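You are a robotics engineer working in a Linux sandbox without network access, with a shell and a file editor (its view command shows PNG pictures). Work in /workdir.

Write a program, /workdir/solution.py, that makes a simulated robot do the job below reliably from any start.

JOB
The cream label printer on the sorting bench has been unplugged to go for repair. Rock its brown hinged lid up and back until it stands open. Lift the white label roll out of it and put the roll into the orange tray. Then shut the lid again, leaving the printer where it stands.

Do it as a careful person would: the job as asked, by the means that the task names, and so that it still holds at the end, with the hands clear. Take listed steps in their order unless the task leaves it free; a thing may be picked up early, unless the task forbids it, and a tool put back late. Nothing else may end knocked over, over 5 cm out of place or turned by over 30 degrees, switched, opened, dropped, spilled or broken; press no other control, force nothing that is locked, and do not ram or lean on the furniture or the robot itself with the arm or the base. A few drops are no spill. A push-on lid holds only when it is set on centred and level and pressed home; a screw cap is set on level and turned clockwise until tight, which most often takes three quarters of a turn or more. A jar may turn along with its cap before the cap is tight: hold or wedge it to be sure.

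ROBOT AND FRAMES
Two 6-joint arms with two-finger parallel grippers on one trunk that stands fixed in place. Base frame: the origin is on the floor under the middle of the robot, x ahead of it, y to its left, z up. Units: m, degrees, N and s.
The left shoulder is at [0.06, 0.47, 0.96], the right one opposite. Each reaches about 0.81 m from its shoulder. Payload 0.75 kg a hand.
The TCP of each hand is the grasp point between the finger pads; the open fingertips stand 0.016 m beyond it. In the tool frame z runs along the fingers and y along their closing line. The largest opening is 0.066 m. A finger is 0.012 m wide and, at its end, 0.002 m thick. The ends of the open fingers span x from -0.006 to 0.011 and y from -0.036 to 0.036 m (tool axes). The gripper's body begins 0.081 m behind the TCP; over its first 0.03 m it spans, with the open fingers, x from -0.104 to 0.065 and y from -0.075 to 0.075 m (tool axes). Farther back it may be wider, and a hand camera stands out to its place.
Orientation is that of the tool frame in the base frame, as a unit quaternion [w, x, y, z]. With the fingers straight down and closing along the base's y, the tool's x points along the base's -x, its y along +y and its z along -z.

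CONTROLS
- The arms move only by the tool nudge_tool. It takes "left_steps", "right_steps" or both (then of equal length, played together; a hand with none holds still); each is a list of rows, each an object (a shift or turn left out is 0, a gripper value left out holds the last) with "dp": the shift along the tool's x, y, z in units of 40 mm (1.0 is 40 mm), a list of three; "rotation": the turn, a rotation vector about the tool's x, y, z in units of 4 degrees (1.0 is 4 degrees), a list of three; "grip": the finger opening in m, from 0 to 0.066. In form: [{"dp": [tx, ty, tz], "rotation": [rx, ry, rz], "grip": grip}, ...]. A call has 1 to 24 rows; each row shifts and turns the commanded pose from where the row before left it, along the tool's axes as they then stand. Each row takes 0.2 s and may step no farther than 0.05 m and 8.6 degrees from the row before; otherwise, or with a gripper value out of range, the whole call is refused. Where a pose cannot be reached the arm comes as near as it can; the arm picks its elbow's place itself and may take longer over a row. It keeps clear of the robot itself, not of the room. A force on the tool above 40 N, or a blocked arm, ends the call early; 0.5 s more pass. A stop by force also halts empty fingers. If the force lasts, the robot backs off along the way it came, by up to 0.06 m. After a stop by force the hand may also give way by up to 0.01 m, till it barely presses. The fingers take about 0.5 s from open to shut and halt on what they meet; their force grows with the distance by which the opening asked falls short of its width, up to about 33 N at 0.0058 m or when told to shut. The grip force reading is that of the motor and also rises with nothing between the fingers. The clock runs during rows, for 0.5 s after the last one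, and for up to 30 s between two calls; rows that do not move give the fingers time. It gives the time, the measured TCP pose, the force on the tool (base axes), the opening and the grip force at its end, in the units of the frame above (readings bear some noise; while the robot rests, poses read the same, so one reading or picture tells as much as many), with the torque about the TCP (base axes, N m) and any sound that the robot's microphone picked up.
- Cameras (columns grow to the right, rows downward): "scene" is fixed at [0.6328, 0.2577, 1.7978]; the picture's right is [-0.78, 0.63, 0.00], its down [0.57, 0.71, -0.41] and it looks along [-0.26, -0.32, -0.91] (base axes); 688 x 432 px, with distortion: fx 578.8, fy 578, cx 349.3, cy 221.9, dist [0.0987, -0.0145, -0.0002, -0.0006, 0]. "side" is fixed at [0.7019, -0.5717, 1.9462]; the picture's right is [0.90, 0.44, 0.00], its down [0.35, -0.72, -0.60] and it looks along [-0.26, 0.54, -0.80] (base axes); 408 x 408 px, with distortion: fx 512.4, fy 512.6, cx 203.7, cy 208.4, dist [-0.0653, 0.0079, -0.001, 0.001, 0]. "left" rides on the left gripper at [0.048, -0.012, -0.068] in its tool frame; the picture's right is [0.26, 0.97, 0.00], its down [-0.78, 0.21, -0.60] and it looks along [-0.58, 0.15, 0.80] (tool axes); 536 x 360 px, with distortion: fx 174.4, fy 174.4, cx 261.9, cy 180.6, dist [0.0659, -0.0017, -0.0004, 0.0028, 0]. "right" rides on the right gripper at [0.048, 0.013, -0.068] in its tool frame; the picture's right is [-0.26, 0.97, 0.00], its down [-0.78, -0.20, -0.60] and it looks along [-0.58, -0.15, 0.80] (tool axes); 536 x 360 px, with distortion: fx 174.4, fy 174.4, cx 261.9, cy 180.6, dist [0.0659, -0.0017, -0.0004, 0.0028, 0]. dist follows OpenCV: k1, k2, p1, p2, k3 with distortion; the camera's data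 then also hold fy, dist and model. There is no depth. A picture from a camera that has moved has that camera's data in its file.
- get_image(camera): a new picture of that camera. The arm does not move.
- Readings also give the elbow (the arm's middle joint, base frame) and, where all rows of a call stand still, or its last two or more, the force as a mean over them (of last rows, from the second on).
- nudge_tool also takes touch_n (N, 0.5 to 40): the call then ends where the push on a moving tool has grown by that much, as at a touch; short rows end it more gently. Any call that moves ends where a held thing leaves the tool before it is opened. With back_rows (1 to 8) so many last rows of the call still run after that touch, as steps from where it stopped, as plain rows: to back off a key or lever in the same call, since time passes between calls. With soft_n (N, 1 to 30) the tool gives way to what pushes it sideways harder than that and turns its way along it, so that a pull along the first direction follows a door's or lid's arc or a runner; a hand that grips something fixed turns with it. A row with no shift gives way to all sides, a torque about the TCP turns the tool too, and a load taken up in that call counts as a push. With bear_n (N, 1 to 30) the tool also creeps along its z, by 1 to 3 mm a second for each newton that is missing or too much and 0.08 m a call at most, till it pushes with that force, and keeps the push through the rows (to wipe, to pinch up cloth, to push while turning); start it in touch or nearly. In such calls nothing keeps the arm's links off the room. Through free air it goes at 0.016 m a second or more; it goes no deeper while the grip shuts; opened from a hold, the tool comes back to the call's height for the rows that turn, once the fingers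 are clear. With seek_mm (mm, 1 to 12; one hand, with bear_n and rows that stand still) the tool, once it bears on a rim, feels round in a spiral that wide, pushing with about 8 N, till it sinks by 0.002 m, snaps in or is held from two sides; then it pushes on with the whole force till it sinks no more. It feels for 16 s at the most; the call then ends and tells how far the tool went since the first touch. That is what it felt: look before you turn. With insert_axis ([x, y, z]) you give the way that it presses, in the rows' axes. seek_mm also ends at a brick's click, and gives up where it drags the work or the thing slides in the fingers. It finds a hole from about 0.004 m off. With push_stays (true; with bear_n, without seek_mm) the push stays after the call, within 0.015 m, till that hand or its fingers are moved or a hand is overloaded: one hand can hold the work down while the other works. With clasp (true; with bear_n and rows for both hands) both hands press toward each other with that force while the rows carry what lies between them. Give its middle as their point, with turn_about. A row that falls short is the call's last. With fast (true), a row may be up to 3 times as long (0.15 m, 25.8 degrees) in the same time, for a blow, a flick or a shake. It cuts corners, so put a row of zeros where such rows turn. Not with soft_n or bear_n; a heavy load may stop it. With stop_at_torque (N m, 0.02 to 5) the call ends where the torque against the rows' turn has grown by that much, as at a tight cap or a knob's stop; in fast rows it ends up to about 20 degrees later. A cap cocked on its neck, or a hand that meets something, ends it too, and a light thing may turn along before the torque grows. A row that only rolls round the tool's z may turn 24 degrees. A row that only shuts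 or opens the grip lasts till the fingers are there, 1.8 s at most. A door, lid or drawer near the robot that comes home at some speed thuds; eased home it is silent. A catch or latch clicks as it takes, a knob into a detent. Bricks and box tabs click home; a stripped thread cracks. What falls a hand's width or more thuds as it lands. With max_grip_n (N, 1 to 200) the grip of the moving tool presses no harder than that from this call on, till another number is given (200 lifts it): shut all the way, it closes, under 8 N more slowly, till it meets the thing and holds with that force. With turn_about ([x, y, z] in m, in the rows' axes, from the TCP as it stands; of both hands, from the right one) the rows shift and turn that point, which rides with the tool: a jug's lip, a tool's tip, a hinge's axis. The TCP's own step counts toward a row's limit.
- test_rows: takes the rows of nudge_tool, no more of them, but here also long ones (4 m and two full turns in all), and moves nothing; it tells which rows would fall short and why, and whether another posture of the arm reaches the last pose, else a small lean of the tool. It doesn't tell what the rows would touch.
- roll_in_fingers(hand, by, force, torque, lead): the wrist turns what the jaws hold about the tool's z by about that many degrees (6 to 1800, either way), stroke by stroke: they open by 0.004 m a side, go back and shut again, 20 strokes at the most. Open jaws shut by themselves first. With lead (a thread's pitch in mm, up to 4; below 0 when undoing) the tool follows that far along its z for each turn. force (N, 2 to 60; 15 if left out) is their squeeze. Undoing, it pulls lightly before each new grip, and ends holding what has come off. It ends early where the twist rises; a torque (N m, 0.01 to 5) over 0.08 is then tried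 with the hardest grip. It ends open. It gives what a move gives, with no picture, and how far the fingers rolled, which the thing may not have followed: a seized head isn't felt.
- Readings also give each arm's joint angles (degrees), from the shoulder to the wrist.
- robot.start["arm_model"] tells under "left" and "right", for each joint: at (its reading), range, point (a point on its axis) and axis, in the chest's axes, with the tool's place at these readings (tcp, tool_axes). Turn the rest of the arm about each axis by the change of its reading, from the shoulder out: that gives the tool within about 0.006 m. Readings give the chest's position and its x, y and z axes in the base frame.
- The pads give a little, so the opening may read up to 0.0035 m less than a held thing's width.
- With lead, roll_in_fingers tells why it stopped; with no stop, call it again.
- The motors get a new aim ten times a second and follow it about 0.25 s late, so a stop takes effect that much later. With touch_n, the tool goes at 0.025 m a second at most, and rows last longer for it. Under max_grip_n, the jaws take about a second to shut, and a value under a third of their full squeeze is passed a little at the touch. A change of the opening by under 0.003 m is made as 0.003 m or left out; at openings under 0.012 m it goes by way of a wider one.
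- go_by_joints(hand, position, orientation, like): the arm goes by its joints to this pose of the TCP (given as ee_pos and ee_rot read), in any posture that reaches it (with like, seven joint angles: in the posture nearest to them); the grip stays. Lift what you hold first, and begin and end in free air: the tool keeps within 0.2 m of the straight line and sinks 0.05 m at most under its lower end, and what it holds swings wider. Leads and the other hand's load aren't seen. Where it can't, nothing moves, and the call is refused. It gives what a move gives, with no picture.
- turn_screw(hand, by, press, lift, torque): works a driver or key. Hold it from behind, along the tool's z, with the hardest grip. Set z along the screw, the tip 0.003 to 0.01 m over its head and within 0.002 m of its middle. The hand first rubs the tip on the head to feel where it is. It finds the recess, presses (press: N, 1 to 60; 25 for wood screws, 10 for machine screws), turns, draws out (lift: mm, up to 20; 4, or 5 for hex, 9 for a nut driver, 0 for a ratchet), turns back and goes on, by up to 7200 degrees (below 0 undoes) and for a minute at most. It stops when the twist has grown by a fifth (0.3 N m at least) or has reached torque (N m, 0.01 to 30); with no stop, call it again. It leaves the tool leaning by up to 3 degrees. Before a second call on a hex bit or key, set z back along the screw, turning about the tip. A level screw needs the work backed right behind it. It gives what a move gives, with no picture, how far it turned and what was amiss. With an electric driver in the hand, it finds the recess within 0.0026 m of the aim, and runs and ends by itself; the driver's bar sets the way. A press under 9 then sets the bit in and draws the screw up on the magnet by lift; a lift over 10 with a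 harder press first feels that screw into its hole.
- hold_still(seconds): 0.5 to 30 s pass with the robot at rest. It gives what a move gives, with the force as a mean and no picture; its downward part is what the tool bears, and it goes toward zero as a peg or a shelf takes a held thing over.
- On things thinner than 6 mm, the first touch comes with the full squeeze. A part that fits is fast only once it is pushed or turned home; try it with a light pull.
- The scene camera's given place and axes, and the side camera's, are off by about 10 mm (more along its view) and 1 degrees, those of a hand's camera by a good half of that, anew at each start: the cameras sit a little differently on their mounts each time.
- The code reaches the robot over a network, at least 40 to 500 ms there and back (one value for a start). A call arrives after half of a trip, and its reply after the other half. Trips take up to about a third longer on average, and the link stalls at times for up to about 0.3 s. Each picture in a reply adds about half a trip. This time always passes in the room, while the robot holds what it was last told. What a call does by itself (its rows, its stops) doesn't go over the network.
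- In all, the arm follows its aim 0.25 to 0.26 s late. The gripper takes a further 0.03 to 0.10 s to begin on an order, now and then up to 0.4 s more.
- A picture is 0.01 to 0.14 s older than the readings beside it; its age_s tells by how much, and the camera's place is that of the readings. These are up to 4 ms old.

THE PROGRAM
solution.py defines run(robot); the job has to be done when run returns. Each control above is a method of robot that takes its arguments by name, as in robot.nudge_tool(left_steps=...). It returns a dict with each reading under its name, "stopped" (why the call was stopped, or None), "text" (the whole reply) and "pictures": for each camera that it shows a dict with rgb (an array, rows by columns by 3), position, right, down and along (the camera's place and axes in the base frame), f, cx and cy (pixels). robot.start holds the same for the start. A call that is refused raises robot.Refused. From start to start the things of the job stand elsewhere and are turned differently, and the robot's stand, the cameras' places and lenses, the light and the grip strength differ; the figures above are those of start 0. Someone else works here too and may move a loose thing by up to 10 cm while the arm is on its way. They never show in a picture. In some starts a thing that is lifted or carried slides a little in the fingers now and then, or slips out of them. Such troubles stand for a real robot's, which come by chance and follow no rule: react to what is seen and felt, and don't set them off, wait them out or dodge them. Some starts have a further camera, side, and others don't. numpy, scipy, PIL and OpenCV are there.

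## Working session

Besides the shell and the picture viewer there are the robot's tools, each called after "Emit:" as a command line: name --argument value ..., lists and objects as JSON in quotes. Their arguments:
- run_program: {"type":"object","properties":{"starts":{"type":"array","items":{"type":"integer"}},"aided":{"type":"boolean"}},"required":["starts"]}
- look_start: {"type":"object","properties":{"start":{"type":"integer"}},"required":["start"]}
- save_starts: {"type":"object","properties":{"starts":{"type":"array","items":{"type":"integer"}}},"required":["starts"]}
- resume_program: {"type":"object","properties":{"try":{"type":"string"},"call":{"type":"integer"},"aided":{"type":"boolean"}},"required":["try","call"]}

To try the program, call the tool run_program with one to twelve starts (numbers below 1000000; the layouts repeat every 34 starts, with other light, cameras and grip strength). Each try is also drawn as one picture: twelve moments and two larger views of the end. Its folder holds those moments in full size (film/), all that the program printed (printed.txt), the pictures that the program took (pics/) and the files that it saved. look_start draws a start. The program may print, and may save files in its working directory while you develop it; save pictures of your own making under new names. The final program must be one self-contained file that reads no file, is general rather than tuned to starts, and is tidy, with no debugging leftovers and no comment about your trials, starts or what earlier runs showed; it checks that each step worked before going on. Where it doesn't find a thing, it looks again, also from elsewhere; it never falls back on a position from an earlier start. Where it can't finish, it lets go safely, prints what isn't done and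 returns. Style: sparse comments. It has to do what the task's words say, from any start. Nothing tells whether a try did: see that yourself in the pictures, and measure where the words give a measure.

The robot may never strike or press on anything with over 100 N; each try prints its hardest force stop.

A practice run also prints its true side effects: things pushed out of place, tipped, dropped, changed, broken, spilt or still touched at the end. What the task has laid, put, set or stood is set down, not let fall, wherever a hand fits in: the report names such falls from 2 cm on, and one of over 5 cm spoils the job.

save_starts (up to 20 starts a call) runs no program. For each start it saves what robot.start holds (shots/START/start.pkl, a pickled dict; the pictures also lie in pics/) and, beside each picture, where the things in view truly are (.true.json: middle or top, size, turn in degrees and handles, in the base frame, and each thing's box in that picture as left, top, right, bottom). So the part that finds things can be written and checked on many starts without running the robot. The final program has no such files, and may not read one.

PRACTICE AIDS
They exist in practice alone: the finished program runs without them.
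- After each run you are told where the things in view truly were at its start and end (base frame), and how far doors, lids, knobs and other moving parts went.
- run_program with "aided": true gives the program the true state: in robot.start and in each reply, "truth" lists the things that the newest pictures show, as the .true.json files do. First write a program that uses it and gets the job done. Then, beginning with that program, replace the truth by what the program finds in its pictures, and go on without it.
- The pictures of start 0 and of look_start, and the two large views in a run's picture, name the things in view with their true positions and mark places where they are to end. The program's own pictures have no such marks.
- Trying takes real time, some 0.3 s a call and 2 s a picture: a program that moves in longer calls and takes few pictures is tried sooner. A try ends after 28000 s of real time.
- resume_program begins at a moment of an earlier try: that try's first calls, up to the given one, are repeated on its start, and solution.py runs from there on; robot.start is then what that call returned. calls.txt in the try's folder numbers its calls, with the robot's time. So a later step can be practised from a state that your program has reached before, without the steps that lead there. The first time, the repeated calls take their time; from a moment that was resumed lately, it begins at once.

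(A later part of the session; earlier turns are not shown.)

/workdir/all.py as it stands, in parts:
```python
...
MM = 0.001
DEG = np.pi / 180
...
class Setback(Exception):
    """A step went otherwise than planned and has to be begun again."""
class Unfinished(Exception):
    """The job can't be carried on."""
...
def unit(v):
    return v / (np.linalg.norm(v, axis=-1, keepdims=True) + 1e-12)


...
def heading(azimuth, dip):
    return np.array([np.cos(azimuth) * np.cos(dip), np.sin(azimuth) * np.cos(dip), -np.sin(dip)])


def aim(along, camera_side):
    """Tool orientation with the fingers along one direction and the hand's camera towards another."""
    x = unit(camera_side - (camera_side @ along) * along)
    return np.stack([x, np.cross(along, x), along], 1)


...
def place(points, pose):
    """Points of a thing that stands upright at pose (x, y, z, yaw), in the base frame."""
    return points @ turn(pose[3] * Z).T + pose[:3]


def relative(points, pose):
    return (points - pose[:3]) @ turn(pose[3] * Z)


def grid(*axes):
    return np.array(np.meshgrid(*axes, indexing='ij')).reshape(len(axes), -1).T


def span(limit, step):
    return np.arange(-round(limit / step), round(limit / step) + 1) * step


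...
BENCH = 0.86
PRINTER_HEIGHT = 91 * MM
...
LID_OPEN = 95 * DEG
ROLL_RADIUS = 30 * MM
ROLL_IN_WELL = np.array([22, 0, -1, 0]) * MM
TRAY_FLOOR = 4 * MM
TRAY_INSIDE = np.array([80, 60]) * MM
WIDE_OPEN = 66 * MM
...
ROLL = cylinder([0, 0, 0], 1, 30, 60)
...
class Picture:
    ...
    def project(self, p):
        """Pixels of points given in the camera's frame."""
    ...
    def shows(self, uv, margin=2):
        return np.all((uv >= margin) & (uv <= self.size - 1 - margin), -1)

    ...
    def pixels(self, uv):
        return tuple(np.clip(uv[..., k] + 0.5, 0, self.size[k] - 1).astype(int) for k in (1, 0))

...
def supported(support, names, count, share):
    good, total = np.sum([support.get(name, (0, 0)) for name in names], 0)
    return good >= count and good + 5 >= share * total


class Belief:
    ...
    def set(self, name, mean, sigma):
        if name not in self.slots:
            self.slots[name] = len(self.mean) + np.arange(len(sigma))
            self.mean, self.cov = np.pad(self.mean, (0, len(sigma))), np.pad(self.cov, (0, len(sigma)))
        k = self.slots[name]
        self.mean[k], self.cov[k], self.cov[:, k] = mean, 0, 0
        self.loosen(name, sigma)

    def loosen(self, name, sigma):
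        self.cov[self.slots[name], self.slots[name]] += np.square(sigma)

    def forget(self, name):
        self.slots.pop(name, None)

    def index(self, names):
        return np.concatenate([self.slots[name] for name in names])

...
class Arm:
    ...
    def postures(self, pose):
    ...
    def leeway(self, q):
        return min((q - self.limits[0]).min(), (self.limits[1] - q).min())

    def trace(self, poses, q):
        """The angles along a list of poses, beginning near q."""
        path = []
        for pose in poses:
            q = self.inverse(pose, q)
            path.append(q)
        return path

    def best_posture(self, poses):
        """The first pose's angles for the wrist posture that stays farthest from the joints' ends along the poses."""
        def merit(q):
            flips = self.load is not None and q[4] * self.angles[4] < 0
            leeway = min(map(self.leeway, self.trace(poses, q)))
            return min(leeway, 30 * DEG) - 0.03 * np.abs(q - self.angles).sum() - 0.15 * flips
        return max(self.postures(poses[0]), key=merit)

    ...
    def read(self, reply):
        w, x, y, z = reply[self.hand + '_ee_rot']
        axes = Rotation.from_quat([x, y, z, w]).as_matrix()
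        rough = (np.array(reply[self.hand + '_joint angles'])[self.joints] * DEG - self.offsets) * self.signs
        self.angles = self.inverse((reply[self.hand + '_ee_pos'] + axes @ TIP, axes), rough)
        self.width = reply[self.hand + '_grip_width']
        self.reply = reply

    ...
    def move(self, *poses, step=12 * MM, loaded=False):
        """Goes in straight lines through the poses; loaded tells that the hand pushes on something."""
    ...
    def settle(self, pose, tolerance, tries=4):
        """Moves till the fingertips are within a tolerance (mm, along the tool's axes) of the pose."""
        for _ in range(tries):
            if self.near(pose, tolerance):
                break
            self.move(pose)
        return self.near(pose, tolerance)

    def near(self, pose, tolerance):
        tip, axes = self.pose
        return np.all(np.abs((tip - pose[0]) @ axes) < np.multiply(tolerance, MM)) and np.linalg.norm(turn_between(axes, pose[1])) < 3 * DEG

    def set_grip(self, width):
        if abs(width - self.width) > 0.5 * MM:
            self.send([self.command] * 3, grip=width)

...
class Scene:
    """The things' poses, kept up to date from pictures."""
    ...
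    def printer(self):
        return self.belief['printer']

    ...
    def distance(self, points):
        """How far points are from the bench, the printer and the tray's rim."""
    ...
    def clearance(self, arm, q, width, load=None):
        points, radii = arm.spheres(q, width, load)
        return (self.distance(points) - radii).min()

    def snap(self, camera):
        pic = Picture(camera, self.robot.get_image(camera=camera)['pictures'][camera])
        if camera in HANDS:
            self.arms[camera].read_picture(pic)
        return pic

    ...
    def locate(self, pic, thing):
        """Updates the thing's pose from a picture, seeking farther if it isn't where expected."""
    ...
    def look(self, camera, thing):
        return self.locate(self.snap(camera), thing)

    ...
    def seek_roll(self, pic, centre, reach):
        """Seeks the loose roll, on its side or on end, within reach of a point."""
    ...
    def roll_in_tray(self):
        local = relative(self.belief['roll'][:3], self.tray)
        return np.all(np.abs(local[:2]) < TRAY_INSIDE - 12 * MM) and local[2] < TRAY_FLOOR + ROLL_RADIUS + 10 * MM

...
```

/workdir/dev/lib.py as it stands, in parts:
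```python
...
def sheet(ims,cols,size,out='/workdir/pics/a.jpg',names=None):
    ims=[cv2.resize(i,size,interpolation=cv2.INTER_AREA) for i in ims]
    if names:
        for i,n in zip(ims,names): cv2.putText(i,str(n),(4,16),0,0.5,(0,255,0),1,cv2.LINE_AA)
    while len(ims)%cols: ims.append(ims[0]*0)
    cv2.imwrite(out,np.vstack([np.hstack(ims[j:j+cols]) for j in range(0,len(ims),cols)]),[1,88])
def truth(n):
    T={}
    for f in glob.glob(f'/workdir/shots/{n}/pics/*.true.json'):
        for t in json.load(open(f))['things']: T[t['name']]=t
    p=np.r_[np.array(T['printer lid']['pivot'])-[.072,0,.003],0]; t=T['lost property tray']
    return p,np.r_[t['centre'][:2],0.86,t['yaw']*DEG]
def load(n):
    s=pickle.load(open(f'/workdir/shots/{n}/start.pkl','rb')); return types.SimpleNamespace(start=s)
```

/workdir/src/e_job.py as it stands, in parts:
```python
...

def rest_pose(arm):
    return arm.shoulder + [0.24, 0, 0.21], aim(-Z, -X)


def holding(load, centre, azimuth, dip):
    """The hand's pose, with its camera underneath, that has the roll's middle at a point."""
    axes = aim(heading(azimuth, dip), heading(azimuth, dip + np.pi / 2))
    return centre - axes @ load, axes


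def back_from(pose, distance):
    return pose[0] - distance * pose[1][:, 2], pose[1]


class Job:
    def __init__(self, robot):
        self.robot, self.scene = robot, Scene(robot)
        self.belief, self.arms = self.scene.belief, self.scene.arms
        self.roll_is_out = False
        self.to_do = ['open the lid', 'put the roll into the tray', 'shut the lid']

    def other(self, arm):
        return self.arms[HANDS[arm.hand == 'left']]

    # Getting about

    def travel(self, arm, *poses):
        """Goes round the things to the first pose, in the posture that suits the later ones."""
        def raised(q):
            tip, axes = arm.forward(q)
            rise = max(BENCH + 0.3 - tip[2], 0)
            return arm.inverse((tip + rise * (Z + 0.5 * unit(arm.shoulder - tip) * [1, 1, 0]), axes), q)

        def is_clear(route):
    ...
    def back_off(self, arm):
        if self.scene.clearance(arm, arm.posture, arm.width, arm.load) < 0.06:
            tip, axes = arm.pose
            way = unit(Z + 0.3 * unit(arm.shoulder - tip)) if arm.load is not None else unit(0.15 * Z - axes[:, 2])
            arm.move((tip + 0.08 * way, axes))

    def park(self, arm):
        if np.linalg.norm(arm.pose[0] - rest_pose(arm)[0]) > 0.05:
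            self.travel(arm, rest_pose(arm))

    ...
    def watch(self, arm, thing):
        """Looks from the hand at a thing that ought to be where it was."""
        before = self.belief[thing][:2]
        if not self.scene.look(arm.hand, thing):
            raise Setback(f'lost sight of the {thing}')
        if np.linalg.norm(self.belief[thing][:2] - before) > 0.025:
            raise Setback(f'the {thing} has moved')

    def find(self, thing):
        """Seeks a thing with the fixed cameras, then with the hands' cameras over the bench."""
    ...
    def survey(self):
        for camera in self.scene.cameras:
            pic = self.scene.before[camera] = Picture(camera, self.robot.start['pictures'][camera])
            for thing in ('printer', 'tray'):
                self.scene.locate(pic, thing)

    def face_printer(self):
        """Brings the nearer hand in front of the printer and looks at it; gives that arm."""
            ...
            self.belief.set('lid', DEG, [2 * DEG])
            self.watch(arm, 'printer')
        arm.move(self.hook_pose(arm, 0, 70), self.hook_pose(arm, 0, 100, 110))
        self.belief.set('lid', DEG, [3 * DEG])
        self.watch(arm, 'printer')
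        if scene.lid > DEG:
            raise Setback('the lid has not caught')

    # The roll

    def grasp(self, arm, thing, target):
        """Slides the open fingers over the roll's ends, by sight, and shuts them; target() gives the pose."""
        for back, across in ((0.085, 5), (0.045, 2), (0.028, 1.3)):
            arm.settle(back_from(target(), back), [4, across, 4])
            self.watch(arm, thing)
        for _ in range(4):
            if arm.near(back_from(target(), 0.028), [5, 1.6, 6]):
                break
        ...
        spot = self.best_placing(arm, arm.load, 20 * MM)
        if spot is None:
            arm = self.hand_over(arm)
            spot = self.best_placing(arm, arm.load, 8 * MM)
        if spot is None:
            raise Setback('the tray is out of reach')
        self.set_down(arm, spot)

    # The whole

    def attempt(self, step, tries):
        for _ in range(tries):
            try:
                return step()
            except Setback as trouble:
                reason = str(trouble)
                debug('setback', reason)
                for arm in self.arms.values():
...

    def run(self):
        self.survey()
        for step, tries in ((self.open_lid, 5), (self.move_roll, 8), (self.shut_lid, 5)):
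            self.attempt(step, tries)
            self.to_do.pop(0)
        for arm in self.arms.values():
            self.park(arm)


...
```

View /workdir/pics/a.jpg

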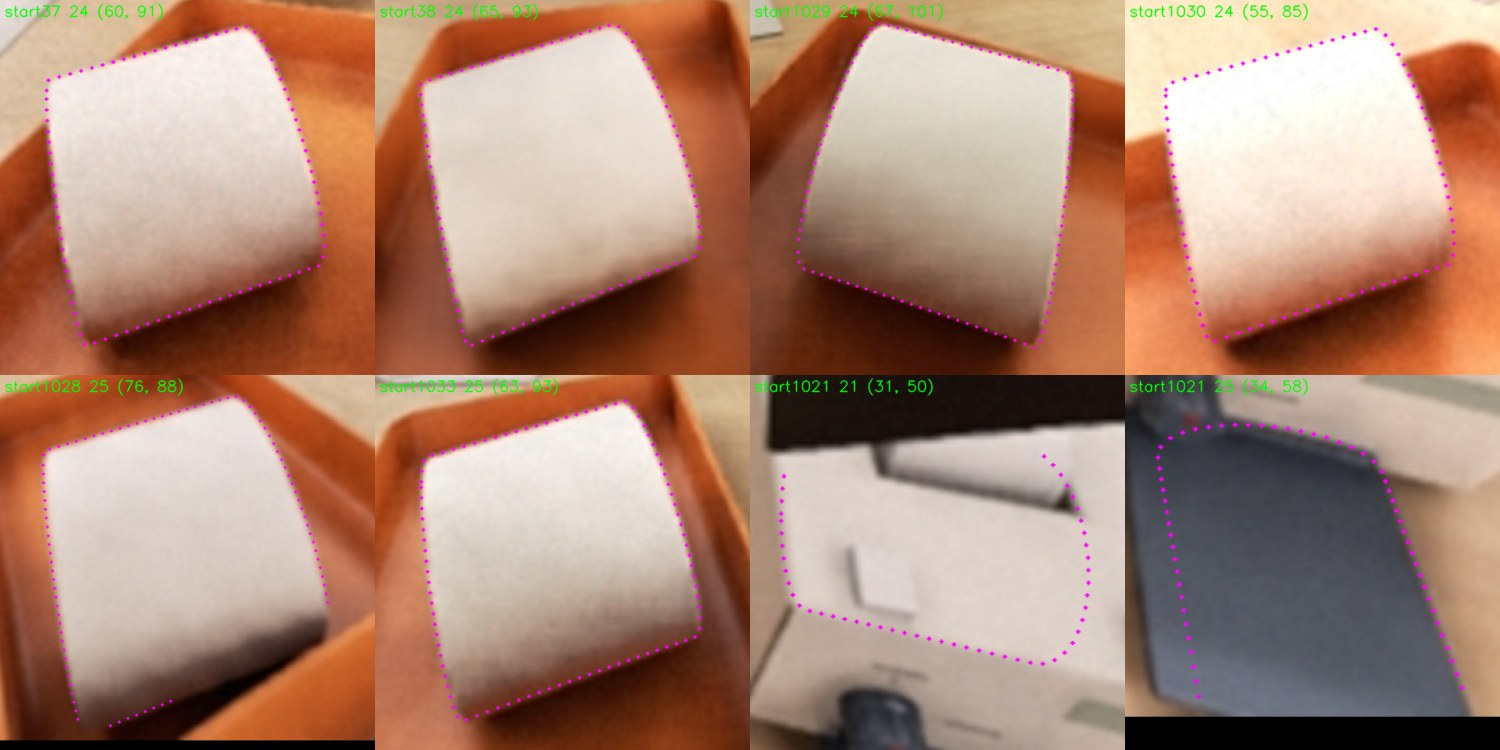

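```bash
cd /workdir && cat > dev/t1.py <<'E'
exec(open('/workdir/dev/lib.py').read())
S=Scene(load(0))
for a in S.arms.values(): print(a.hand,a.limits/DEG,a.upper,a.fore,a.palm,a.shoulder)
for n in range(34):
    p,t=truth(n); print(n,p[:2]*1e3,t[:2]*1e3,round(t[3]/DEG),'side' in load(n).start['pictures'], end=' | ' if n%2==0 else '\n')
# top views of the bench from the scene/side cameras
ims=[]
for n in (0,2,6,7,8,12,19,32):
    r=load(n); out=np.zeros((300,500,3),np.uint8)
    P=grid(np.linspace(0.95,0.2,300),np.linspace(0.625,-0.625,500),[0.86])
    for cam in ('side','scene'):
        if cam in r.start['pictures']:
            pic=Picture(cam,r.start['pictures'][cam]); uv=pic.project((P-pic.position)@pic.axes); ok=pic.shows(uv)
            out.reshape(-1,3)[ok]=pic.rgb[pic.pixels(uv[ok])][:,::-1]
    for x in np.arange(0.3,0.9,0.1): cv2.line(out,(0,int((0.95-x)*400)),(12,int((0.95-x)*400)),(0,255,0))
    for y in np.arange(-0.6,0.61,0.1): cv2.line(out,(int((0.625-y)*400),288),(int((0.625-y)*400),300),(0,255,0))
    for s in (1,-1): cv2.circle(out,(int((0.625-s*0.47)*400),int((0.95-0.06)*400)),int(0.76*400),(255,0,255))
    ims.append(out)
sheet(ims,3,(500,300),names=(0,2,6,7,8,12,19,32))
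E
python dev/t1.py; for d in runs/01[45]_*; do grep -A1 -E "loca .* roll" $d/say.txt | cut -c1-80 | tr '\n' ' '; echo $d; done
```

```text
left [[-175.   -92.8   -9.2 -175.  -105.  -175. ]
 [ 175.    81.2  166.8  175.   126.   175. ]] 0.3058479360728138 0.3000136830212915 0.19971492182608688 [0.1 0.5 1. ]
right [[-175.   -92.8   -9.2 -175.  -105.  -175. ]
 [ 175.    81.2  166.8  175.   126.   175. ]] 0.3058423450080123 0.2999725820804295 0.19971206773753056 [ 0.1 -0.5  1. ]
0 [545. -80.] [529. 181.] 169 True | 1 [545. -80.] [477. 140.] 131 True
2 [595. -30.] [580. 155.] -93 True | 3 [545. -80.] [510. 137.] 170 True
4 [545. -80.] [397. 153.] -159 True | 5 [545.  20.] [458. 310.] 35 True
6 [545.  20.] [493. 244.] 51 True | 7 [545. -30.] [538. 174.] 66 True
8 [ 595. -130.] [516. 178.] 86 True | 9 [545.  20.] [451. 350.] 50 True
10 [545. -80.] [435. 166.] -9 True | 11 [545.  20.] [457. 317.] -170 True
12 [545. -80.] [458. 247.] -131 True | 13 [545. -80.] [457. 207.] 29 True
14 [545. -80.] [409. 145.] -159 True | 15 [545. -30.] [473. 158.] -9 True
16 [ 545. -180.] [535.  86.] -143 True | 17 [545.  20.] [444. 295.] 79 True
18 [545.  20.] [460. 322.] 163 True | 19 [545. -80.] [432. 231.] 36 True
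20 [545.  20.] [428. 248.] -72 True | 21 [ 595. -130.] [478.  80.] 50 True
22 [545.  20.] [456. 279.] 105 True | 23 [545.  20.] [454. 304.] 74 True
24 [ 545. -180.] [437. 126.] 96 True | 25 [545.  20.] [516. 281.] -165 True
26 [545.  20.] [508. 275.] 93 True | 27 [545.  20.] [563. 251.] -96 True
28 [545. -80.] [471. 152.] 137 True | 29 [545.  20.] [549. 233.] 65 True
30 [545.  20.] [469. 315.] -82 True | 31 [ 545. -180.] [435. 109.] 136 True
32 [545. -30.] [463. 176.] 23 True | 33 [545.  20.] [438. 240.] -143 True
  loca 24 right roll  [495.9 148.3 893.4  33.3]   r60/91 s1 [-73.1  -4.5  95. ]    loca 24 right tray WIDE [510.3 137.8 859.1 -10.7]   t103/114 s0 [-65.3 -46.4 1 runs/014_start37
  loca 24 right roll  [384.3 150.7 893.8  42.4]   r65/93 s2 [-61.1  -0.8  89.8]    loca 24 right tray  [397.6 156.  859.5  20.5]   t61/107 s0 [-70.5 -24.3 124.1] runs/014_start38
  loca 21 left roll  [491.3 -17.3 980.    4.4]   r31/50 s1 [-86.2 115.9 139.5]  44 go_by l 0 t74.3 [ 302.6  464.3 1194.4] F [ 9.  -1.5 12.3] w65.9 g0   --   loca 25 left roll  [422.  -51.9 899.9 -84.1]   r34/58 s1 [-138.5  -12.5  211.5 cpu 20.781525563000002 runs/015_start1021
  loca 24 left roll  [491.1 238.4 894.6 -47.4]   r62/96 s2 [-59.9   1.3 100.6]    loca 24 left tray  [490.6 240.1 859.1  50.2]   t76/100 s0 [  8.2  57.5 136.2]  runs/015_start1026
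  loca 25 right roll  [496.9 141.4 894.1  75.5]   r76/88 s1 [-50.1   3.6  89.8]    loca 25 right tray  [514.1 184.4 859.2  85.7]   t111/137 s0 [-92.5  25.9 125.1 runs/015_start1028
  loca 24 left roll  [461.4 359.2 893.9 -37.8]   r67/101 s1 [-58.5  -2.1 101.4]    loca 24 left tray  [449.7 344.2 860.1  50.2]   t83/105 s0 [ 15.3  59.2 135. ]  runs/015_start1029
  loca 24 right roll  [446.7 182.5 894.5  78. ]   r55/85 s4 [-74.4  -2.9  86.6]    loca 24 right tray  [443.6 166.3 859.4  -8.7]   t62/125 s0 [ -0.3 -58.2 121.7] runs/015_start1030
  loca 26 right roll  [489.7  26.8 979.3  -0.1]   r27/42 s1 [ -97.8 -108.5  149. 54 go_by r 0 t105.0 [ 299.4 -472.9 1187.8] F [10.8  1.3 11.1] w65.9 g0   --   loca 27 left roll  [465.8  31.9 981.5  -0.5]   r64/89 s11 [-52.4  -7.5  74.8]  58 nudge l 2 t111.2 [ 390.3   30.4 1092.7] F [ 10.8 -23.6   8.5] w65.9 g0     loca 28 left roll  [466.4  32.3 981.5  -0.4]   r59/86 s1 [-59.1  -3.6  75.3]  60 nudge l 4 t113.6 [ 417.    32.5 1060. ] F [-2.7  4.1  1.9] w65.9 g0   --   loca 33 left roll  [809.  329.8 890.1 -84.2]   r28/74 s1 [ 114.6 -322.9  224.  cpu 26.247694018999997 runs/015_start1031
  loca 25 right roll  [450.  183.2 894.   38.3]   r63/93 s1 [-69.8  -2.7  88.7]    loca 25 right tray WIDE [464.3 201.6 859.4  27.6]   t76/119 s0 [-89.3 -25.2 12 runs/015_start1033
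  loca 24 right roll  [398.8 140.3 893.9  39.6]   r70/97 s1 [-58.9   1.8  95.2]    loca 24 right tray WIDE [408.3 142.8 859.8  21.4]   t84/105 s0 [-66.2 -15.5 12 runs/015_start1034
```

View /workdir/pics/a.jpg

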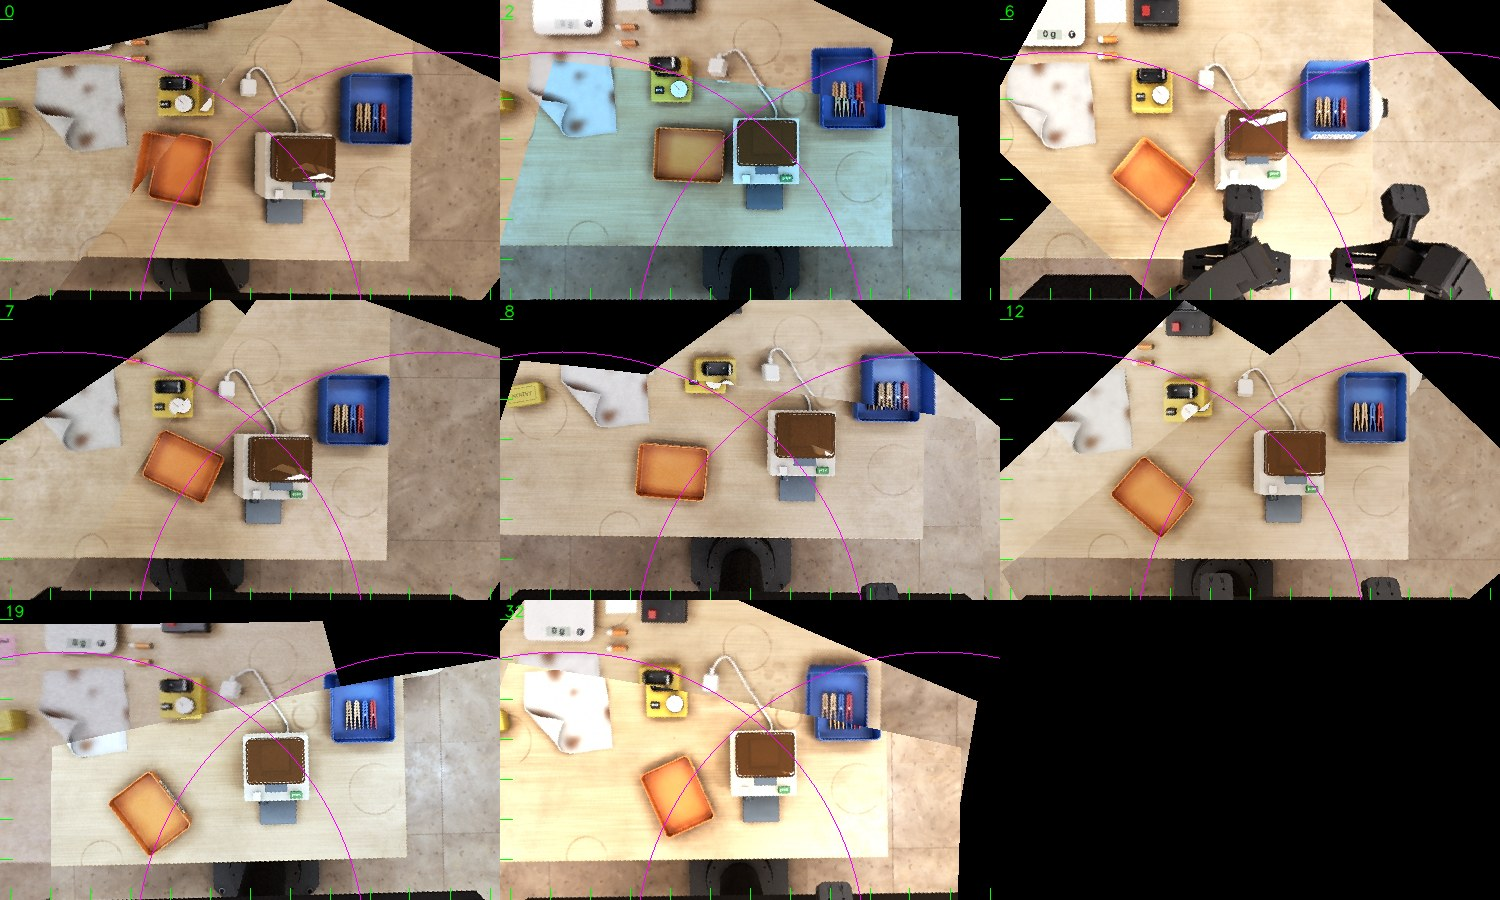

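```bash
cd /workdir && cp -r src src_v1 && python - <<'E'
p='src/e_job.py'; s=open(p).read()
a=s.index('def holding('); b=s.index('def back_from(')
s=s[:a]+'''def holding(load, stance):
    """The hand's pose, camera underneath, for a stance: the place of the roll's middle, the hand's azimuth and dip."""
    axes = aim(heading(*stance[3:]), heading(stance[3], stance[4] + np.pi / 2))
    return stance[:3] - axes @ load, axes


def lifted(arm, load, stance, height):
    """Holding the roll higher than in a stance, with the dip lessened as far as reaching it takes."""
    for less in np.linspace(0, 3 * height, 7):
        pose = holding(load, stance + [0, 0, height, 0, -less])
        if arm.slack(pose) > 20 * MM:
            break
    return pose


'''+s[b:]
s=s.replace('''        self.roll_is_out = False
        self.to_do''','''        self.dips = ANY_DIP
        self.to_do''')
s=s.replace('''def rest_pose(arm):''','''ANY_DIP = np.array([25, 32, 40, 50, 60]) * DEG
CARRY_GAP = 14 * MM
CARRY_HEIGHT = 42 * MM


def rest_pose(arm):''')
s=s.replace('''        if self.scene.clearance(arm, arm.posture, arm.width, arm.load) < 0.06:
            tip, axes = arm.pose
            way = unit(Z + 0.3 * unit(arm.shoulder - tip)) if arm.load is not None else unit(0.15 * Z - axes[:, 2])
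            arm.move((tip + 0.08 * way, axes))
''','''        if arm.load is None and self.scene.clearance(arm, arm.posture, arm.width) < 0.06:
            tip, axes = arm.pose
            arm.move((tip + 0.08 * unit(0.3 * Z - axes[:, 2]), axes))
''')
a=s.index('    # The roll\n'); b=s.index('    # The whole\n')
s=s[:a]+'''    # Taking the roll

    def ease(self, arm, poses):
        """Merit of the open hand's way through some poses, by reach, room and wrist; negative if it can't go there."""
        slack = min(map(arm.slack, poses))
        if slack < 6 * MM:
            return -1
        path = arm.trace(poses, arm.best_posture(poses))
        bend = min(min(abs(q[4]), arm.leeway(q)) for q in path)
        gap = min(self.scene.clearance(arm, q, WIDE_OPEN) for q in path) if bend > 8 * DEG else 0
        return min(gap, 20 * MM) + 0.4 * min(slack, 40 * MM) + 0.04 * min(bend, 25 * DEG) if gap > 2 * MM else -1

    def ease_of_taking(self, arm, load, stance):
        return self.ease(arm, [back_from(holding(load, stance), back) for back in (0, 0.04, 0.1)])

    def grasp(self, arm, thing, load, stance):
        """Slides the open fingers round the roll, by sight, and shuts them; stance() tells where it now seems to be."""
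        def target(back=0.0):
            return back_from(holding(load, stance()), back)

        for back, across in ((0.085, 5), (0.055, 2), (0.035, 1.3)):
            arm.settle(target(back), [4, across, 4])
            self.watch(arm, thing)
        for _ in range(4):
            if arm.near(target(0.035), [5, 1.6, 6]):
                break
            arm.settle(target(0.035), [4, 1.3, 4], 2)
            self.watch(arm, thing)
        arm.move(target(), step=7 * MM)
        self.watch(arm, thing)
        if not arm.settle(target(), [4, 3.5, 4], 2) and not arm.near(target(), [7, 5, 8]):
            raise Setback('the fingers did not get round the roll')
        arm.set_grip(0)
        if abs(arm.width - 2 * ROLL_RADIUS) > 5 * MM:
            arm.set_grip(WIDE_OPEN)
            raise Setback('the fingers did not get the roll')
        tip, axes = arm.pose
        arm.load = (stance()[:3] - tip) @ axes * [1, 0, 1]

    def take_from_printer(self):
        """Gives the arm that has gripped the roll, or None if the roll isn't in its well."""
        scene = self.scene

        def stance():
            well = self.belief['well']
            return np.r_[place(well[:3], scene.printer), scene.printer[3] + well[3], dip]

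        self.belief.set('well', ROLL_IN_WELL, [5 * MM, 2.5 * MM, 1.5 * MM, 2 * DEG])
        try:
            arm = self.face_printer()
            if not supported(scene.support, ['roll'], 10, 0.7):
                return None
            for short, dip in ((9, 37 * DEG), (12, 34 * DEG), (15, 31 * DEG)):
                load = np.array([8, 0, short]) * MM
                if arm.slack(holding(load, stance())) > 18 * MM:
                    break
            self.grasp(arm, 'printer', load, stance)
        finally:
            self.belief.forget('well')
        self.dips = ANY_DIP
        return arm

    def pick_up(self):
        """Grips the roll wherever it lies, by its ends if there is room; gives the arm that has it."""
        scene, options = self.scene, []
        on_side = scene.roll_shape is ROLL

        def stance():
            return np.r_[self.belief['roll'] + [0, 0, 0, twist * DEG], dip * DEG]

        for arm in self.arms.values():
            far = np.linalg.norm(scene.tray[:3] - arm.shoulder)
            for twist, dip in grid(range(-90, 270, 90 if on_side else 30), range(30, 121, 10)):
                by_ends = on_side and twist % 180 == 0
                load = np.array([0, 0, 7 if by_ends else -4]) * MM
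                merit = self.ease_of_taking(arm, load, stance())
                if merit > 0:
                    merit += 0.03 * by_ends - 0.1 * max(far - 0.72, 0) - 0.0002 * abs(dip - 50)
                    options.append((merit, arm, twist, dip, load, by_ends))
        try:
            if not options:
                raise Setback('the roll lies where no hand can take it')
            _, arm, twist, dip, load, by_ends = max(options, key=lambda option: option[0])
            debug('pick', arm.hand, twist, dip, by_ends)
            self.park(self.other(arm))
            arm.set_grip(WIDE_OPEN)
            self.travel(arm, back_from(holding(load, stance()), 0.12), holding(load, stance()))
            self.belief.loosen('roll', [5 * MM, 5 * MM, 0, 10 * DEG * on_side])
            self.watch(arm, 'roll')
            self.grasp(arm, 'roll', load, stance)
        finally:
            scene.found.discard('roll')
        self.dips = ANY_DIP if by_ends else [dip * DEG]
        return arm

    def find_roll(self):
        """Seeks the loose roll with the fixed cameras, then with the hands' cameras."""
        scene = self.scene
        for arm in self.arms.values():
            self.park(arm)
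        for camera in scene.cameras:
            pic = scene.snap(camera)
            scene.locate(pic, 'tray')
            if scene.seek_roll(pic, np.array([0.6, 0]), 0.55):
                return
        for arm in self.arms.values():
            for x, y in ((0.42, 0.05), (0.55, 0.15), (0.45, 0.35)):
                self.travel(arm, (np.array([x, y * arm.side, BENCH + 0.3]), aim(heading(0, 75 * DEG), -X)))
                if scene.seek_roll(scene.snap(arm.hand), arm.pose[0] + 0.05 * X, 0.25):
                    return
            self.park(arm)
        raise Setback('the roll was not found')

    def get_roll(self):
        """Gives the arm that has the roll, or None if the roll lies in the tray."""
        arm = self.holder()
        if arm is None and 'roll' not in self.scene.found:
            arm = self.take_from_printer()
            if arm is None:
                self.find_roll()
        return arm or (None if self.scene.roll_in_tray() else self.pick_up())

    # Placing the roll

    def ease_of_placing(self, arm, stance):
        return self.ease(arm, [lifted(arm, arm.load, stance, height) for height in (0, 0.05, 0.1)])

    def stance_in_tray(self, arm, least_slack):
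        """The best stance for setting the roll into the tray; None if the arm has none."""
        tray, options = self.scene.tray, []
        outward = tray[:2] - arm.shoulder[:2]
        for azimuth, dip in grid(np.arctan2(outward[1], outward[0]) + span(60 * DEG, 15 * DEG), self.dips):
            room = TRAY_INSIDE - np.abs(place(ROLL, np.array([0, 0, 0, azimuth - tray[3]]))[:, :2]).max(0)
            for spot in grid([-1, -0.5, 0, 0.5, 1], [-1, 0, 1]) * (room - 10 * MM):
                stance = np.r_[place(np.r_[spot, TRAY_FLOOR + ROLL_RADIUS], tray), azimuth, dip]
                if arm.slack(holding(arm.load, stance)) > least_slack:
                    merit = self.ease_of_placing(arm, stance) + 0.5 * min(*(room - np.abs(spot)), 25 * MM)
                    options += [(merit - 0.002 * (abs(azimuth) + dip), stance)] * int(merit > 0)
        return max(options, key=lambda option: option[0])[1] if options else None

    def stance_on_bench(self, arm):
        """A stance on the bare bench beside the printer, from which the other hand can take the roll if possible."""
        scene, options = self.scene, []
        for x, y in grid([-0.14, -0.1, -0.06], span(0.24, 0.04)):
            centre = place(np.array([x, y, ROLL_RADIUS - PRINTER_HEIGHT]), scene.printer)
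            room = scene.distance(centre[None] + 0.03 * Z)[0], scene.distance(centre[None] + 1.3 * ROLL * [1, 1, 0]).min()
            if room[0] < 0.055 or room[1] < 12 * MM or np.all(np.abs(relative(centre, scene.tray)[:2]) < TRAY_INSIDE):
                continue
            for azimuth, dip in grid(-arm.side * np.arange(20, 101, 20) * DEG, self.dips[-3:]):
                merit = self.ease_of_placing(arm, np.r_[centre, azimuth, dip])
                if merit > 0:
                    taking = max(self.ease_of_taking(self.other(arm), 7 * MM * Z, np.r_[centre, azimuth + np.pi, d * DEG])
                                 for d in (40, 60, 80))
                    options.append((merit + taking, np.r_[centre, azimuth, dip]))
        if not options:
            raise Setback('there is no room for the roll on the bench')
        return max(options, key=lambda option: option[0])[1]

    def carry(self, arm, goal):
        """Lifts the roll and takes it over a stance, no higher than clears the things on the way."""
        tip, axes = arm.pose
        start = np.r_[tip + axes @ arm.load, np.arctan2(-axes[0, 1], axes[1, 1]), np.arctan2(-axes[2, 2], -axes[2, 0])]
        count = int(np.linalg.norm((goal - start) * [1, 1, 0, 0.15, 0.15]) / (11 * MM)) + 2
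        way, heights = np.linspace(start, goal, count), np.full(count, CARRY_HEIGHT)
        way[:, 2] = min(start[2], goal[2])
        heights += goal[2] - way[0, 2]
        for k, stance in enumerate(way):
            while heights[k] < 0.25 and CARRY_GAP > self.scene.clearance(
                    arm, arm.postures(holding(arm.load, stance + [0, 0, heights[k], 0, 0]))[0], arm.width, arm.load):
                heights[k] += 3 * MM
        heights = (heights - 12 * MM * np.abs(np.arange(count) - np.arange(count)[:, None])).max(1)
        poses = [lifted(arm, arm.load, stance + [0, 0, start[2] - stance[2], 0, 0] * (stance[2] + height > start[2]),
                        height - (start[2] - stance[2]) * (stance[2] + height > start[2])) for stance, height in zip(way, heights)]
        path = arm.trace(poses, arm.posture)
        debug('carry', heights[::2] * 1e3, min(map(arm.leeway, path)) / DEG, np.abs(np.diff(path, axis=0)).max() / DEG, min(map(arm.slack, poses)))
        arm.move(poses[0], step=8 * MM)
        arm.settle(poses[0], 6, 2)
        if min(map(arm.leeway, path)) < 2 * DEG or np.abs(np.diff(path, axis=0)).max() > 30 * DEG:
            self.travel(arm, poses[-1], holding(arm.load, goal))
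        elif not arm.move(*poses[1:], step=20 * MM):
            raise Setback('the arm was stopped while it carried the roll')

    def set_down(self, arm, stance):
        """Lowers the roll till it rests, lets go and looks at it from above; stance() tells where."""
        def over(height):
            return lifted(arm, load, stance, height)

        load = arm.load
        arm.move(over(0.008), step=5 * MM, loaded=True)
        for depth in (1, 6, 12, 18):
            if arm.pose[0][2] < over(0)[0][2] + (3 + depth / 2) * MM:
                break
            arm.move(over(-depth * MM), step=3 * MM, loaded=True)
        shift = arm.pose[0] - over(0)[0]
        arm.move(arm.pose, loaded=True)
        arm.load = None
        arm.set_grip(WIDE_OPEN)
        arm.move(*[(tip + shift, axes) for tip, axes in map(over, (0.02, 0.045))], step=6 * MM, loaded=True)
        self.travel(arm, holding(np.array([25, 0, 110]) * MM, np.r_[stance[:4], max(stance[4], 45 * DEG)]))
        if not self.scene.seek_roll(self.scene.snap(arm.hand), stance, 0.06):
            raise Setback('the roll was not seen where it was set down')

    def put_on_bench(self, arm):
        stance = self.stance_on_bench(arm)
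        debug('bench', stance[:3] * 1e3, stance[3:] / DEG)
        self.carry(arm, stance)
        self.set_down(arm, stance)

    def put_into_tray(self, arm, stance):
        scene, tray = self.scene, self.scene.tray
        debug('tray', stance[:3] * 1e3, stance[3:] / DEG)

        def follow_tray():
            seen = scene.look(arm.hand, 'tray') or any(scene.look(camera, 'tray') for camera in scene.cameras)
            if not seen or np.linalg.norm(scene.tray[:2] - tray[:2]) > 0.025 or abs(scene.tray[3] - tray[3]) > 6 * DEG:
                raise Setback('the tray is not where it was')
            return stance + np.r_[scene.tray[:3] - tray[:3], 0, 0]

        self.carry(arm, stance)
        for _ in range(3):
            goal = follow_tray()
            over = lifted(arm, arm.load, goal, CARRY_HEIGHT - 5 * MM)
            if np.linalg.norm((arm.pose[0] - over[0]) * [1, 1, 0.4]) < 5 * MM:
                break
            arm.move(over)
        self.set_down(arm, goal)
        if not any(scene.look(camera, 'tray') for camera in [arm.hand] + scene.cameras) or not scene.roll_in_tray():
            raise Setback('the roll was not seen in the tray')

    def move_roll(self):
        scene = self.scene
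        if 'tray' not in scene.found:
            self.find('tray')
        for least_slack in (20 * MM, 10 * MM, 10 * MM):
            arm = self.get_roll()
            if arm is None:
                return
            for camera in scene.cameras:
                scene.look(camera, 'tray')
            stance = self.stance_in_tray(arm, least_slack)
            if stance is not None:
                return self.put_into_tray(arm, stance)
            self.put_on_bench(arm)
        raise Unfinished('the tray is out of reach')

'''+s[b:]
s=s.replace('''    # Getting about
''','''    def holder(self):
        return next((arm for arm in self.arms.values() if arm.load is not None), None)

    # Getting about
''')
a=s.index('    def run(self):')
s=s[:a]+'''    def withdraw(self):
        """Sets down what is held and clears the hands away."""
        if self.holder():
            self.put_on_bench(self.holder())
        for arm in self.arms.values():
            self.park(arm)

    def run(self):
        self.survey()
        try:
            for step, tries in ((self.open_lid, 5), (self.move_roll, 10), (self.shut_lid, 5)):
                self.attempt(step, tries)
                self.to_do.pop(0)
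        finally:
            self.attempt(self.withdraw, 3)


def run(robot):
    job = Job(robot)
    try:
        job.run()
    except (Unfinished, Setback) as trouble:
        print(f'Not done: {"; ".join(job.to_do)} ({trouble})')
'''
open(p,'w').write(s)
E
cat > dev/t_carry.py <<'E'
exec(open('/workdir/dev/lib.py').read())
def debug(kind,*a):
    if kind in('carry',): print('  ',kind,np.round(a[0]).astype(int),'lee %.0f jump %.0f slack %.0f'%(a[1],a[2],a[3]*1e3))
J=Job(load(0)); S=J.scene
for a in S.arms.values(): a.move=lambda *p,**k:True; a.settle=lambda *p,**k:True
J.travel=lambda *a: print('   TRAVEL')
for n in map(int,sys.argv[1:]) if sys.argv[1:] else range(34):
    p,t=truth(n); S.belief.set('printer',p,[1e-3]*4); S.belief.set('tray',t,[1e-3]*4); S.belief.set('lid',LID_OPEN,[1e-3])
    arm=min(S.arms.values(),key=lambda a:np.linalg.norm(a.shoulder-p[:3]))
    for short,dip in ((9,37*DEG),(12,34*DEG),(15,31*DEG)):
        ld=np.array([8,0,short])*MM; st=np.r_[place(ROLL_IN_WELL[:3],p),0,dip]
        if arm.slack(holding(ld,st))>18*MM: break
    arm.angles=arm.postures(holding(ld,st))[0]; arm.load=ld; arm.width=0.059
    t0=time.time(); g=J.stance_in_tray(arm,20*MM); t1=time.time()
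    if g is None: g=J.stance_on_bench(arm); print(n,arm.hand,'BENCH',g[:3]*1e3,g[3:]/DEG,time.time()-t1)
    else: print(n,arm.hand,relative(g[:3],t)[:2]*1e3,g[3:]/DEG,'slack %.0f gap %.0f t %.1f'%(arm.slack(holding(ld,g))*1e3,S.clearance(arm,arm.postures(holding(ld,g))[0],WIDE_OPEN)*1e3,t1-t0))
    J.carry(arm,g); arm.load=None
E
python dev/t_carry.py
```

```text
0 right [30.2 10.2] [54.2 25. ] slack 22 gap 13 t 0.0Traceback (most recent call last):
  File "/workdir/dev/t_carry.py", line 17, in <module>
    J.carry(arm,g); arm.load=None
    ~~~~~~~^^^^^^^
  File "all.py", line 1260, in carry
    poses = [lifted(arm, arm.load, stance + [0, 0, start[2] - stance[2], 0, 0] * (stance[2] + height > start[2]),
                                            ~~~~~~~~~~~~~~~~~~~~~~~~~~~~~~~~~~~^~~~~~~~~~~~~~~~~~~~~~~~~~~~~~~~~
TypeError: can't multiply sequence by non-int of type 'numpy.bool'
```

```bash
cd /workdir && python - <<'E'
p='src/e_job.py'; s=open(p).read()
a=s.index("        way, heights = np.linspace(start, goal, count)"); b=s.index("        path = arm.trace(poses, arm.posture)\n        debug('carry'")
s=s[:a]+'''        way = np.linspace(start, goal, count)
        levels = np.full(count, goal[2] + CARRY_HEIGHT)

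        def pose(k):
            return lifted(arm, arm.load, way[k], levels[k] - way[k, 2])

        for k in range(count):
            while levels[k] < BENCH + 0.3 and self.scene.clearance(arm, arm.postures(pose(k))[0], arm.width, arm.load) < CARRY_GAP:
                levels[k] += 3 * MM
        levels = (levels - 12 * MM * np.abs(np.arange(count) - np.arange(count)[:, None])).max(1)
        poses = [pose(k) for k in range(count)]
'''+s[b:]
s=s.replace("debug('carry', heights[::2] * 1e3,","debug('carry', (levels[::2] - BENCH - 0.03) * 1e3,")
s=s.replace("np.linspace(0, 3 * height, 7)","np.linspace(0, 3 * max(height, 0), 7)")
open(p,'w').write(s)
E
python dev/t_carry.py
```

```text
0 right [30.2 10.2] [54.2 25. ] slack 22 gap 13 t 0.1
   carry [106 106 106 106 106 106 106  85  61  52  46  46  46  46  46] lee 14 jump 7 slack 20
1 right [0. 0.] [40.7 25. ] slack 55 gap 19 t 0.4
   carry [106 106 106 106 106 106 106  85  61  52  46  46  46] lee 23 jump 2 slack 50
2 right BENCH [455. 130. 890.] [60. 40.] 0.6777927875518799
   carry [105 105 105 105 105 105 111 114 105 102  78  54  42  42] lee 21 jump 5 slack 21
3 right [27.7  7.7] [38.5 25. ] slack 55 gap 14 t 0.3
   carry [106 106 106 106 106 106 106  88  64  55  46  46  46] lee 23 jump 2 slack 50
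4 right [17.5  0. ] [31.6 32. ] slack 57 gap 17 t 0.7
   carry [106 106 106 106 106 112 106 103  79  55  46  46  46  46  46] lee 25 jump 2 slack 50
5 left [-17.2   0. ] [23.1 40. ] slack 264 gap 20 t 1.7
   carry [106 106 106 106 106 106 100  76  52  46  46  46  46  46  46] lee 24 jump 5 slack 23
6 left [-17.3   0. ] [-27.5  60. ] slack 200 gap 24 t 1.6
   carry [106 106 106 106 106 106 106  85  61  46  46  46] lee 24 jump 5 slack 23
7 right BENCH [ 405. -110.  890.] [100.  40.] 0.5513174533843994
   carry [105 105 105 105 105 105 105 105 108 114 114 111 105  87  63] lee 25 jump 12 slack 24
8 right [-27.6   7.6] [39.9 25. ] slack 30 gap 14 t 0.1
   carry [106 106 106 106 106 106 103  79  55  46  46  46  46  46  46  46] lee 16 jump 3 slack 25
9 left [18.1  0. ] [-32.  32.] slack 351 gap 21 t 1.6
   carry [106 106 106 106 106 106  94  70  46  46  46  46  46  46  46  46  46  46] lee -83 jump 23 slack 23
   TRAVEL
10 right [0. 0.] [74.5 25. ] slack 55 gap 18 t 0.4
   carry [106 106 106 106 106 106 106 106  91  67  58  49  46  46  46  46  46] lee 23 jump 17 slack 51
11 left [-19.7  -0. ] [ 8.9 40. ] slack 285 gap 20 t 1.6
   carry [106 106 106 106 106 106  91  67  46  46  46  46  46  46  46] lee 24 jump 5 slack 23
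12 right BENCH [405.  40. 890.] [60. 50.] 0.7880008220672607
   carry [105 105 105 105 105 105 111 114 114 105  90  66  42] lee 36 jump 4 slack 61
13 right [-16.5  -0. ] [44.6 25. ] slack 22 gap 14 t 0.1
   carry [106 106 106 106 106 106 103  82  58  46  46  46  46  46  46  46] lee 14 jump 3 slack 21
14 right [17.7  0. ] [30.4 32. ] slack 58 gap 17 t 0.7
   carry [106 106 106 106 106 109 106 103  79  55  46  46  46  46] lee 26 jump 2 slack 52
15 right [-27.8  -7.8] [41.7 25. ] slack 58 gap 13 t 0.3
   carry [106 106 106 106 106 106 106 103  85  61  46  46] lee 24 jump 3 slack 24
16 right [19.4  0. ] [34.5 32. ] slack 65 gap 18 t 0.5
   carry [106 106 106 106 106 106  91  67  46  46  46  46  46] lee 27 jump 3 slack 59
17 left [0. 0.] [-9.5 25. ] slack 367 gap 19 t 1.6
   carry [106 106 106 106 106 106  97  73  49  46  46  46  46  46  46] lee 24 jump 7 slack 23
18 left [-17.3  -0. ] [-5.3 60. ] slack 235 gap 21 t 1.6
   carry [106 106 106 106 106 106  91  67  46  46  46  46  46  46  46] lee 24 jump 5 slack 23
19 right [-34.8   0. ] [47.1 25. ] slack 30 gap 15 t 0.1
   carry [106 106 106 106 106 106 106  91  67  46  46  46  46  46  46  46  46] lee 16 jump 3 slack 25
20 left [0. 0.] [13.9 32. ] slack 273 gap 23 t 1.7
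   carry [106 106 106 106 106 106 106  85  61  46  46  46  46] lee 24 jump 6 slack 23
21 right [-17.2  -0. ] [37.8 40. ] slack 82 gap 20 t 0.9
   carry [106 106 106 106 106 106 109 106  85  61  46  46  46] lee 33 jump 2 slack 61
22 left [-17.5   0. ] [ 4.3 32. ] slack 290 gap 23 t 1.6
   carry [106 106 106 106 106 106 100  76  52  46  46  46  46] lee 24 jump 6 slack 23
23 left [-18.   0.] [-7.8 60. ] slack 246 gap 23 t 1.6
   carry [106 106 106 106 106 106 103  79  55  46  46  46  46  46  46] lee 24 jump 5 slack 23
24 right [-15.3   0. ] [72.7 40. ] slack 62 gap 20 t 0.6
   carry [106 106 106 106 106 106 106  97  73  49  46  46  46  46  46  46  46  46] lee 29 jump 6 slack 53
25 left [-18.2  -0. ] [ 7.5 40. ] slack 223 gap 20 t 1.5
   carry [106 106 106 106 106 106  88  64  46  46  46  46  46] lee 24 jump 5 slack 23
26 left [0. 0.] [ 6.5 32. ] slack 258 gap 23 t 1.6
   carry [106 106 106 106 106 106  88  64  46  46  46  46  46] lee 24 jump 6 slack 23
27 left [-17.1  -0. ] [ 6.5 32. ] slack 210 gap 21 t 1.6
   carry [106 106 106 106 106 106  85  61  46  46  46  46] lee 24 jump 5 slack 23
28 right [-18.6  -0. ] [41.6 25. ] slack 53 gap 18 t 0.3
   carry [106 106 106 106 106 106 106  85  61  52  46  46  46] lee 22 jump 2 slack 48
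29 left [-16.8   0. ] [-10.8  50. ] slack 174 gap 23 t 1.7
   carry [106 106 106 106 106 106  91  67  46  46] lee 24 jump 5 slack 23
30 left [0. 0.] [ 9.3 32. ] slack 307 gap 23 t 1.8
   carry [106 106 106 106 106 106  91  67  46  46  46  46  46  46  46] lee 24 jump 6 slack 23
31 right [-19.  -0.] [42.1 40. ] slack 71 gap 21 t 0.9
   carry [106 106 106 106 106 106 106  85  61  46  46  46  46  46  46  46] lee 31 jump 3 slack 62
32 right [-31.5  -0. ] [43.1 25. ] slack 56 gap 14 t 0.2
   carry [106 106 106 106 106 106 106 103  82  58  46  46  46] lee 23 jump 3 slack 24
33 left [-18.   0.] [28.7 40. ] slack 208 gap 20 t 1.8
   carry [106 106 106 106 106 106 106  82  58  46  46  46  46] lee 24 jump 4 slack 23
```

```bash
cd /workdir && cat > dev/t2.py <<'E'
exec(open('/workdir/dev/lib.py').read())
from scipy.ndimage import distance_transform_edt, binary_closing
G=grid(np.arange(20,90)*0.01,span(0.7,0.01),[BENCH])
ims=[]
for n in range(0,34,2):
    r=load(n); out=[]
    for cam in ('scene','side'):
        pic=Picture(cam,r.start['pictures'][cam]); uv=pic.project((G-pic.position)@pic.axes); ok=pic.shows(uv)
        c=pic.lab[pic.pixels(uv)]
        core=ok&np.all(np.abs(G[:,:2]-[0.55,0])<[0.2,0.3],1)&(c[:,0]>35)
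        med=np.median(c[core],0)
        d=np.linalg.norm((c-med)/[2.5,1,1.5],axis=1)
        out.append((ok&(d<5.5)).reshape(70,-1))
    im=np.stack([out[0]*255,out[1]*255,(out[0]|out[1])*120],-1).astype(np.uint8)[::-1,::-1]
    ims.append(cv2.resize(im,None,fx=3,fy=3,interpolation=cv2.INTER_NEAREST))
sheet(ims,4,(376,187),names=range(0,34,2))
E
python dev/t2.py
```

```text
(no output)
```

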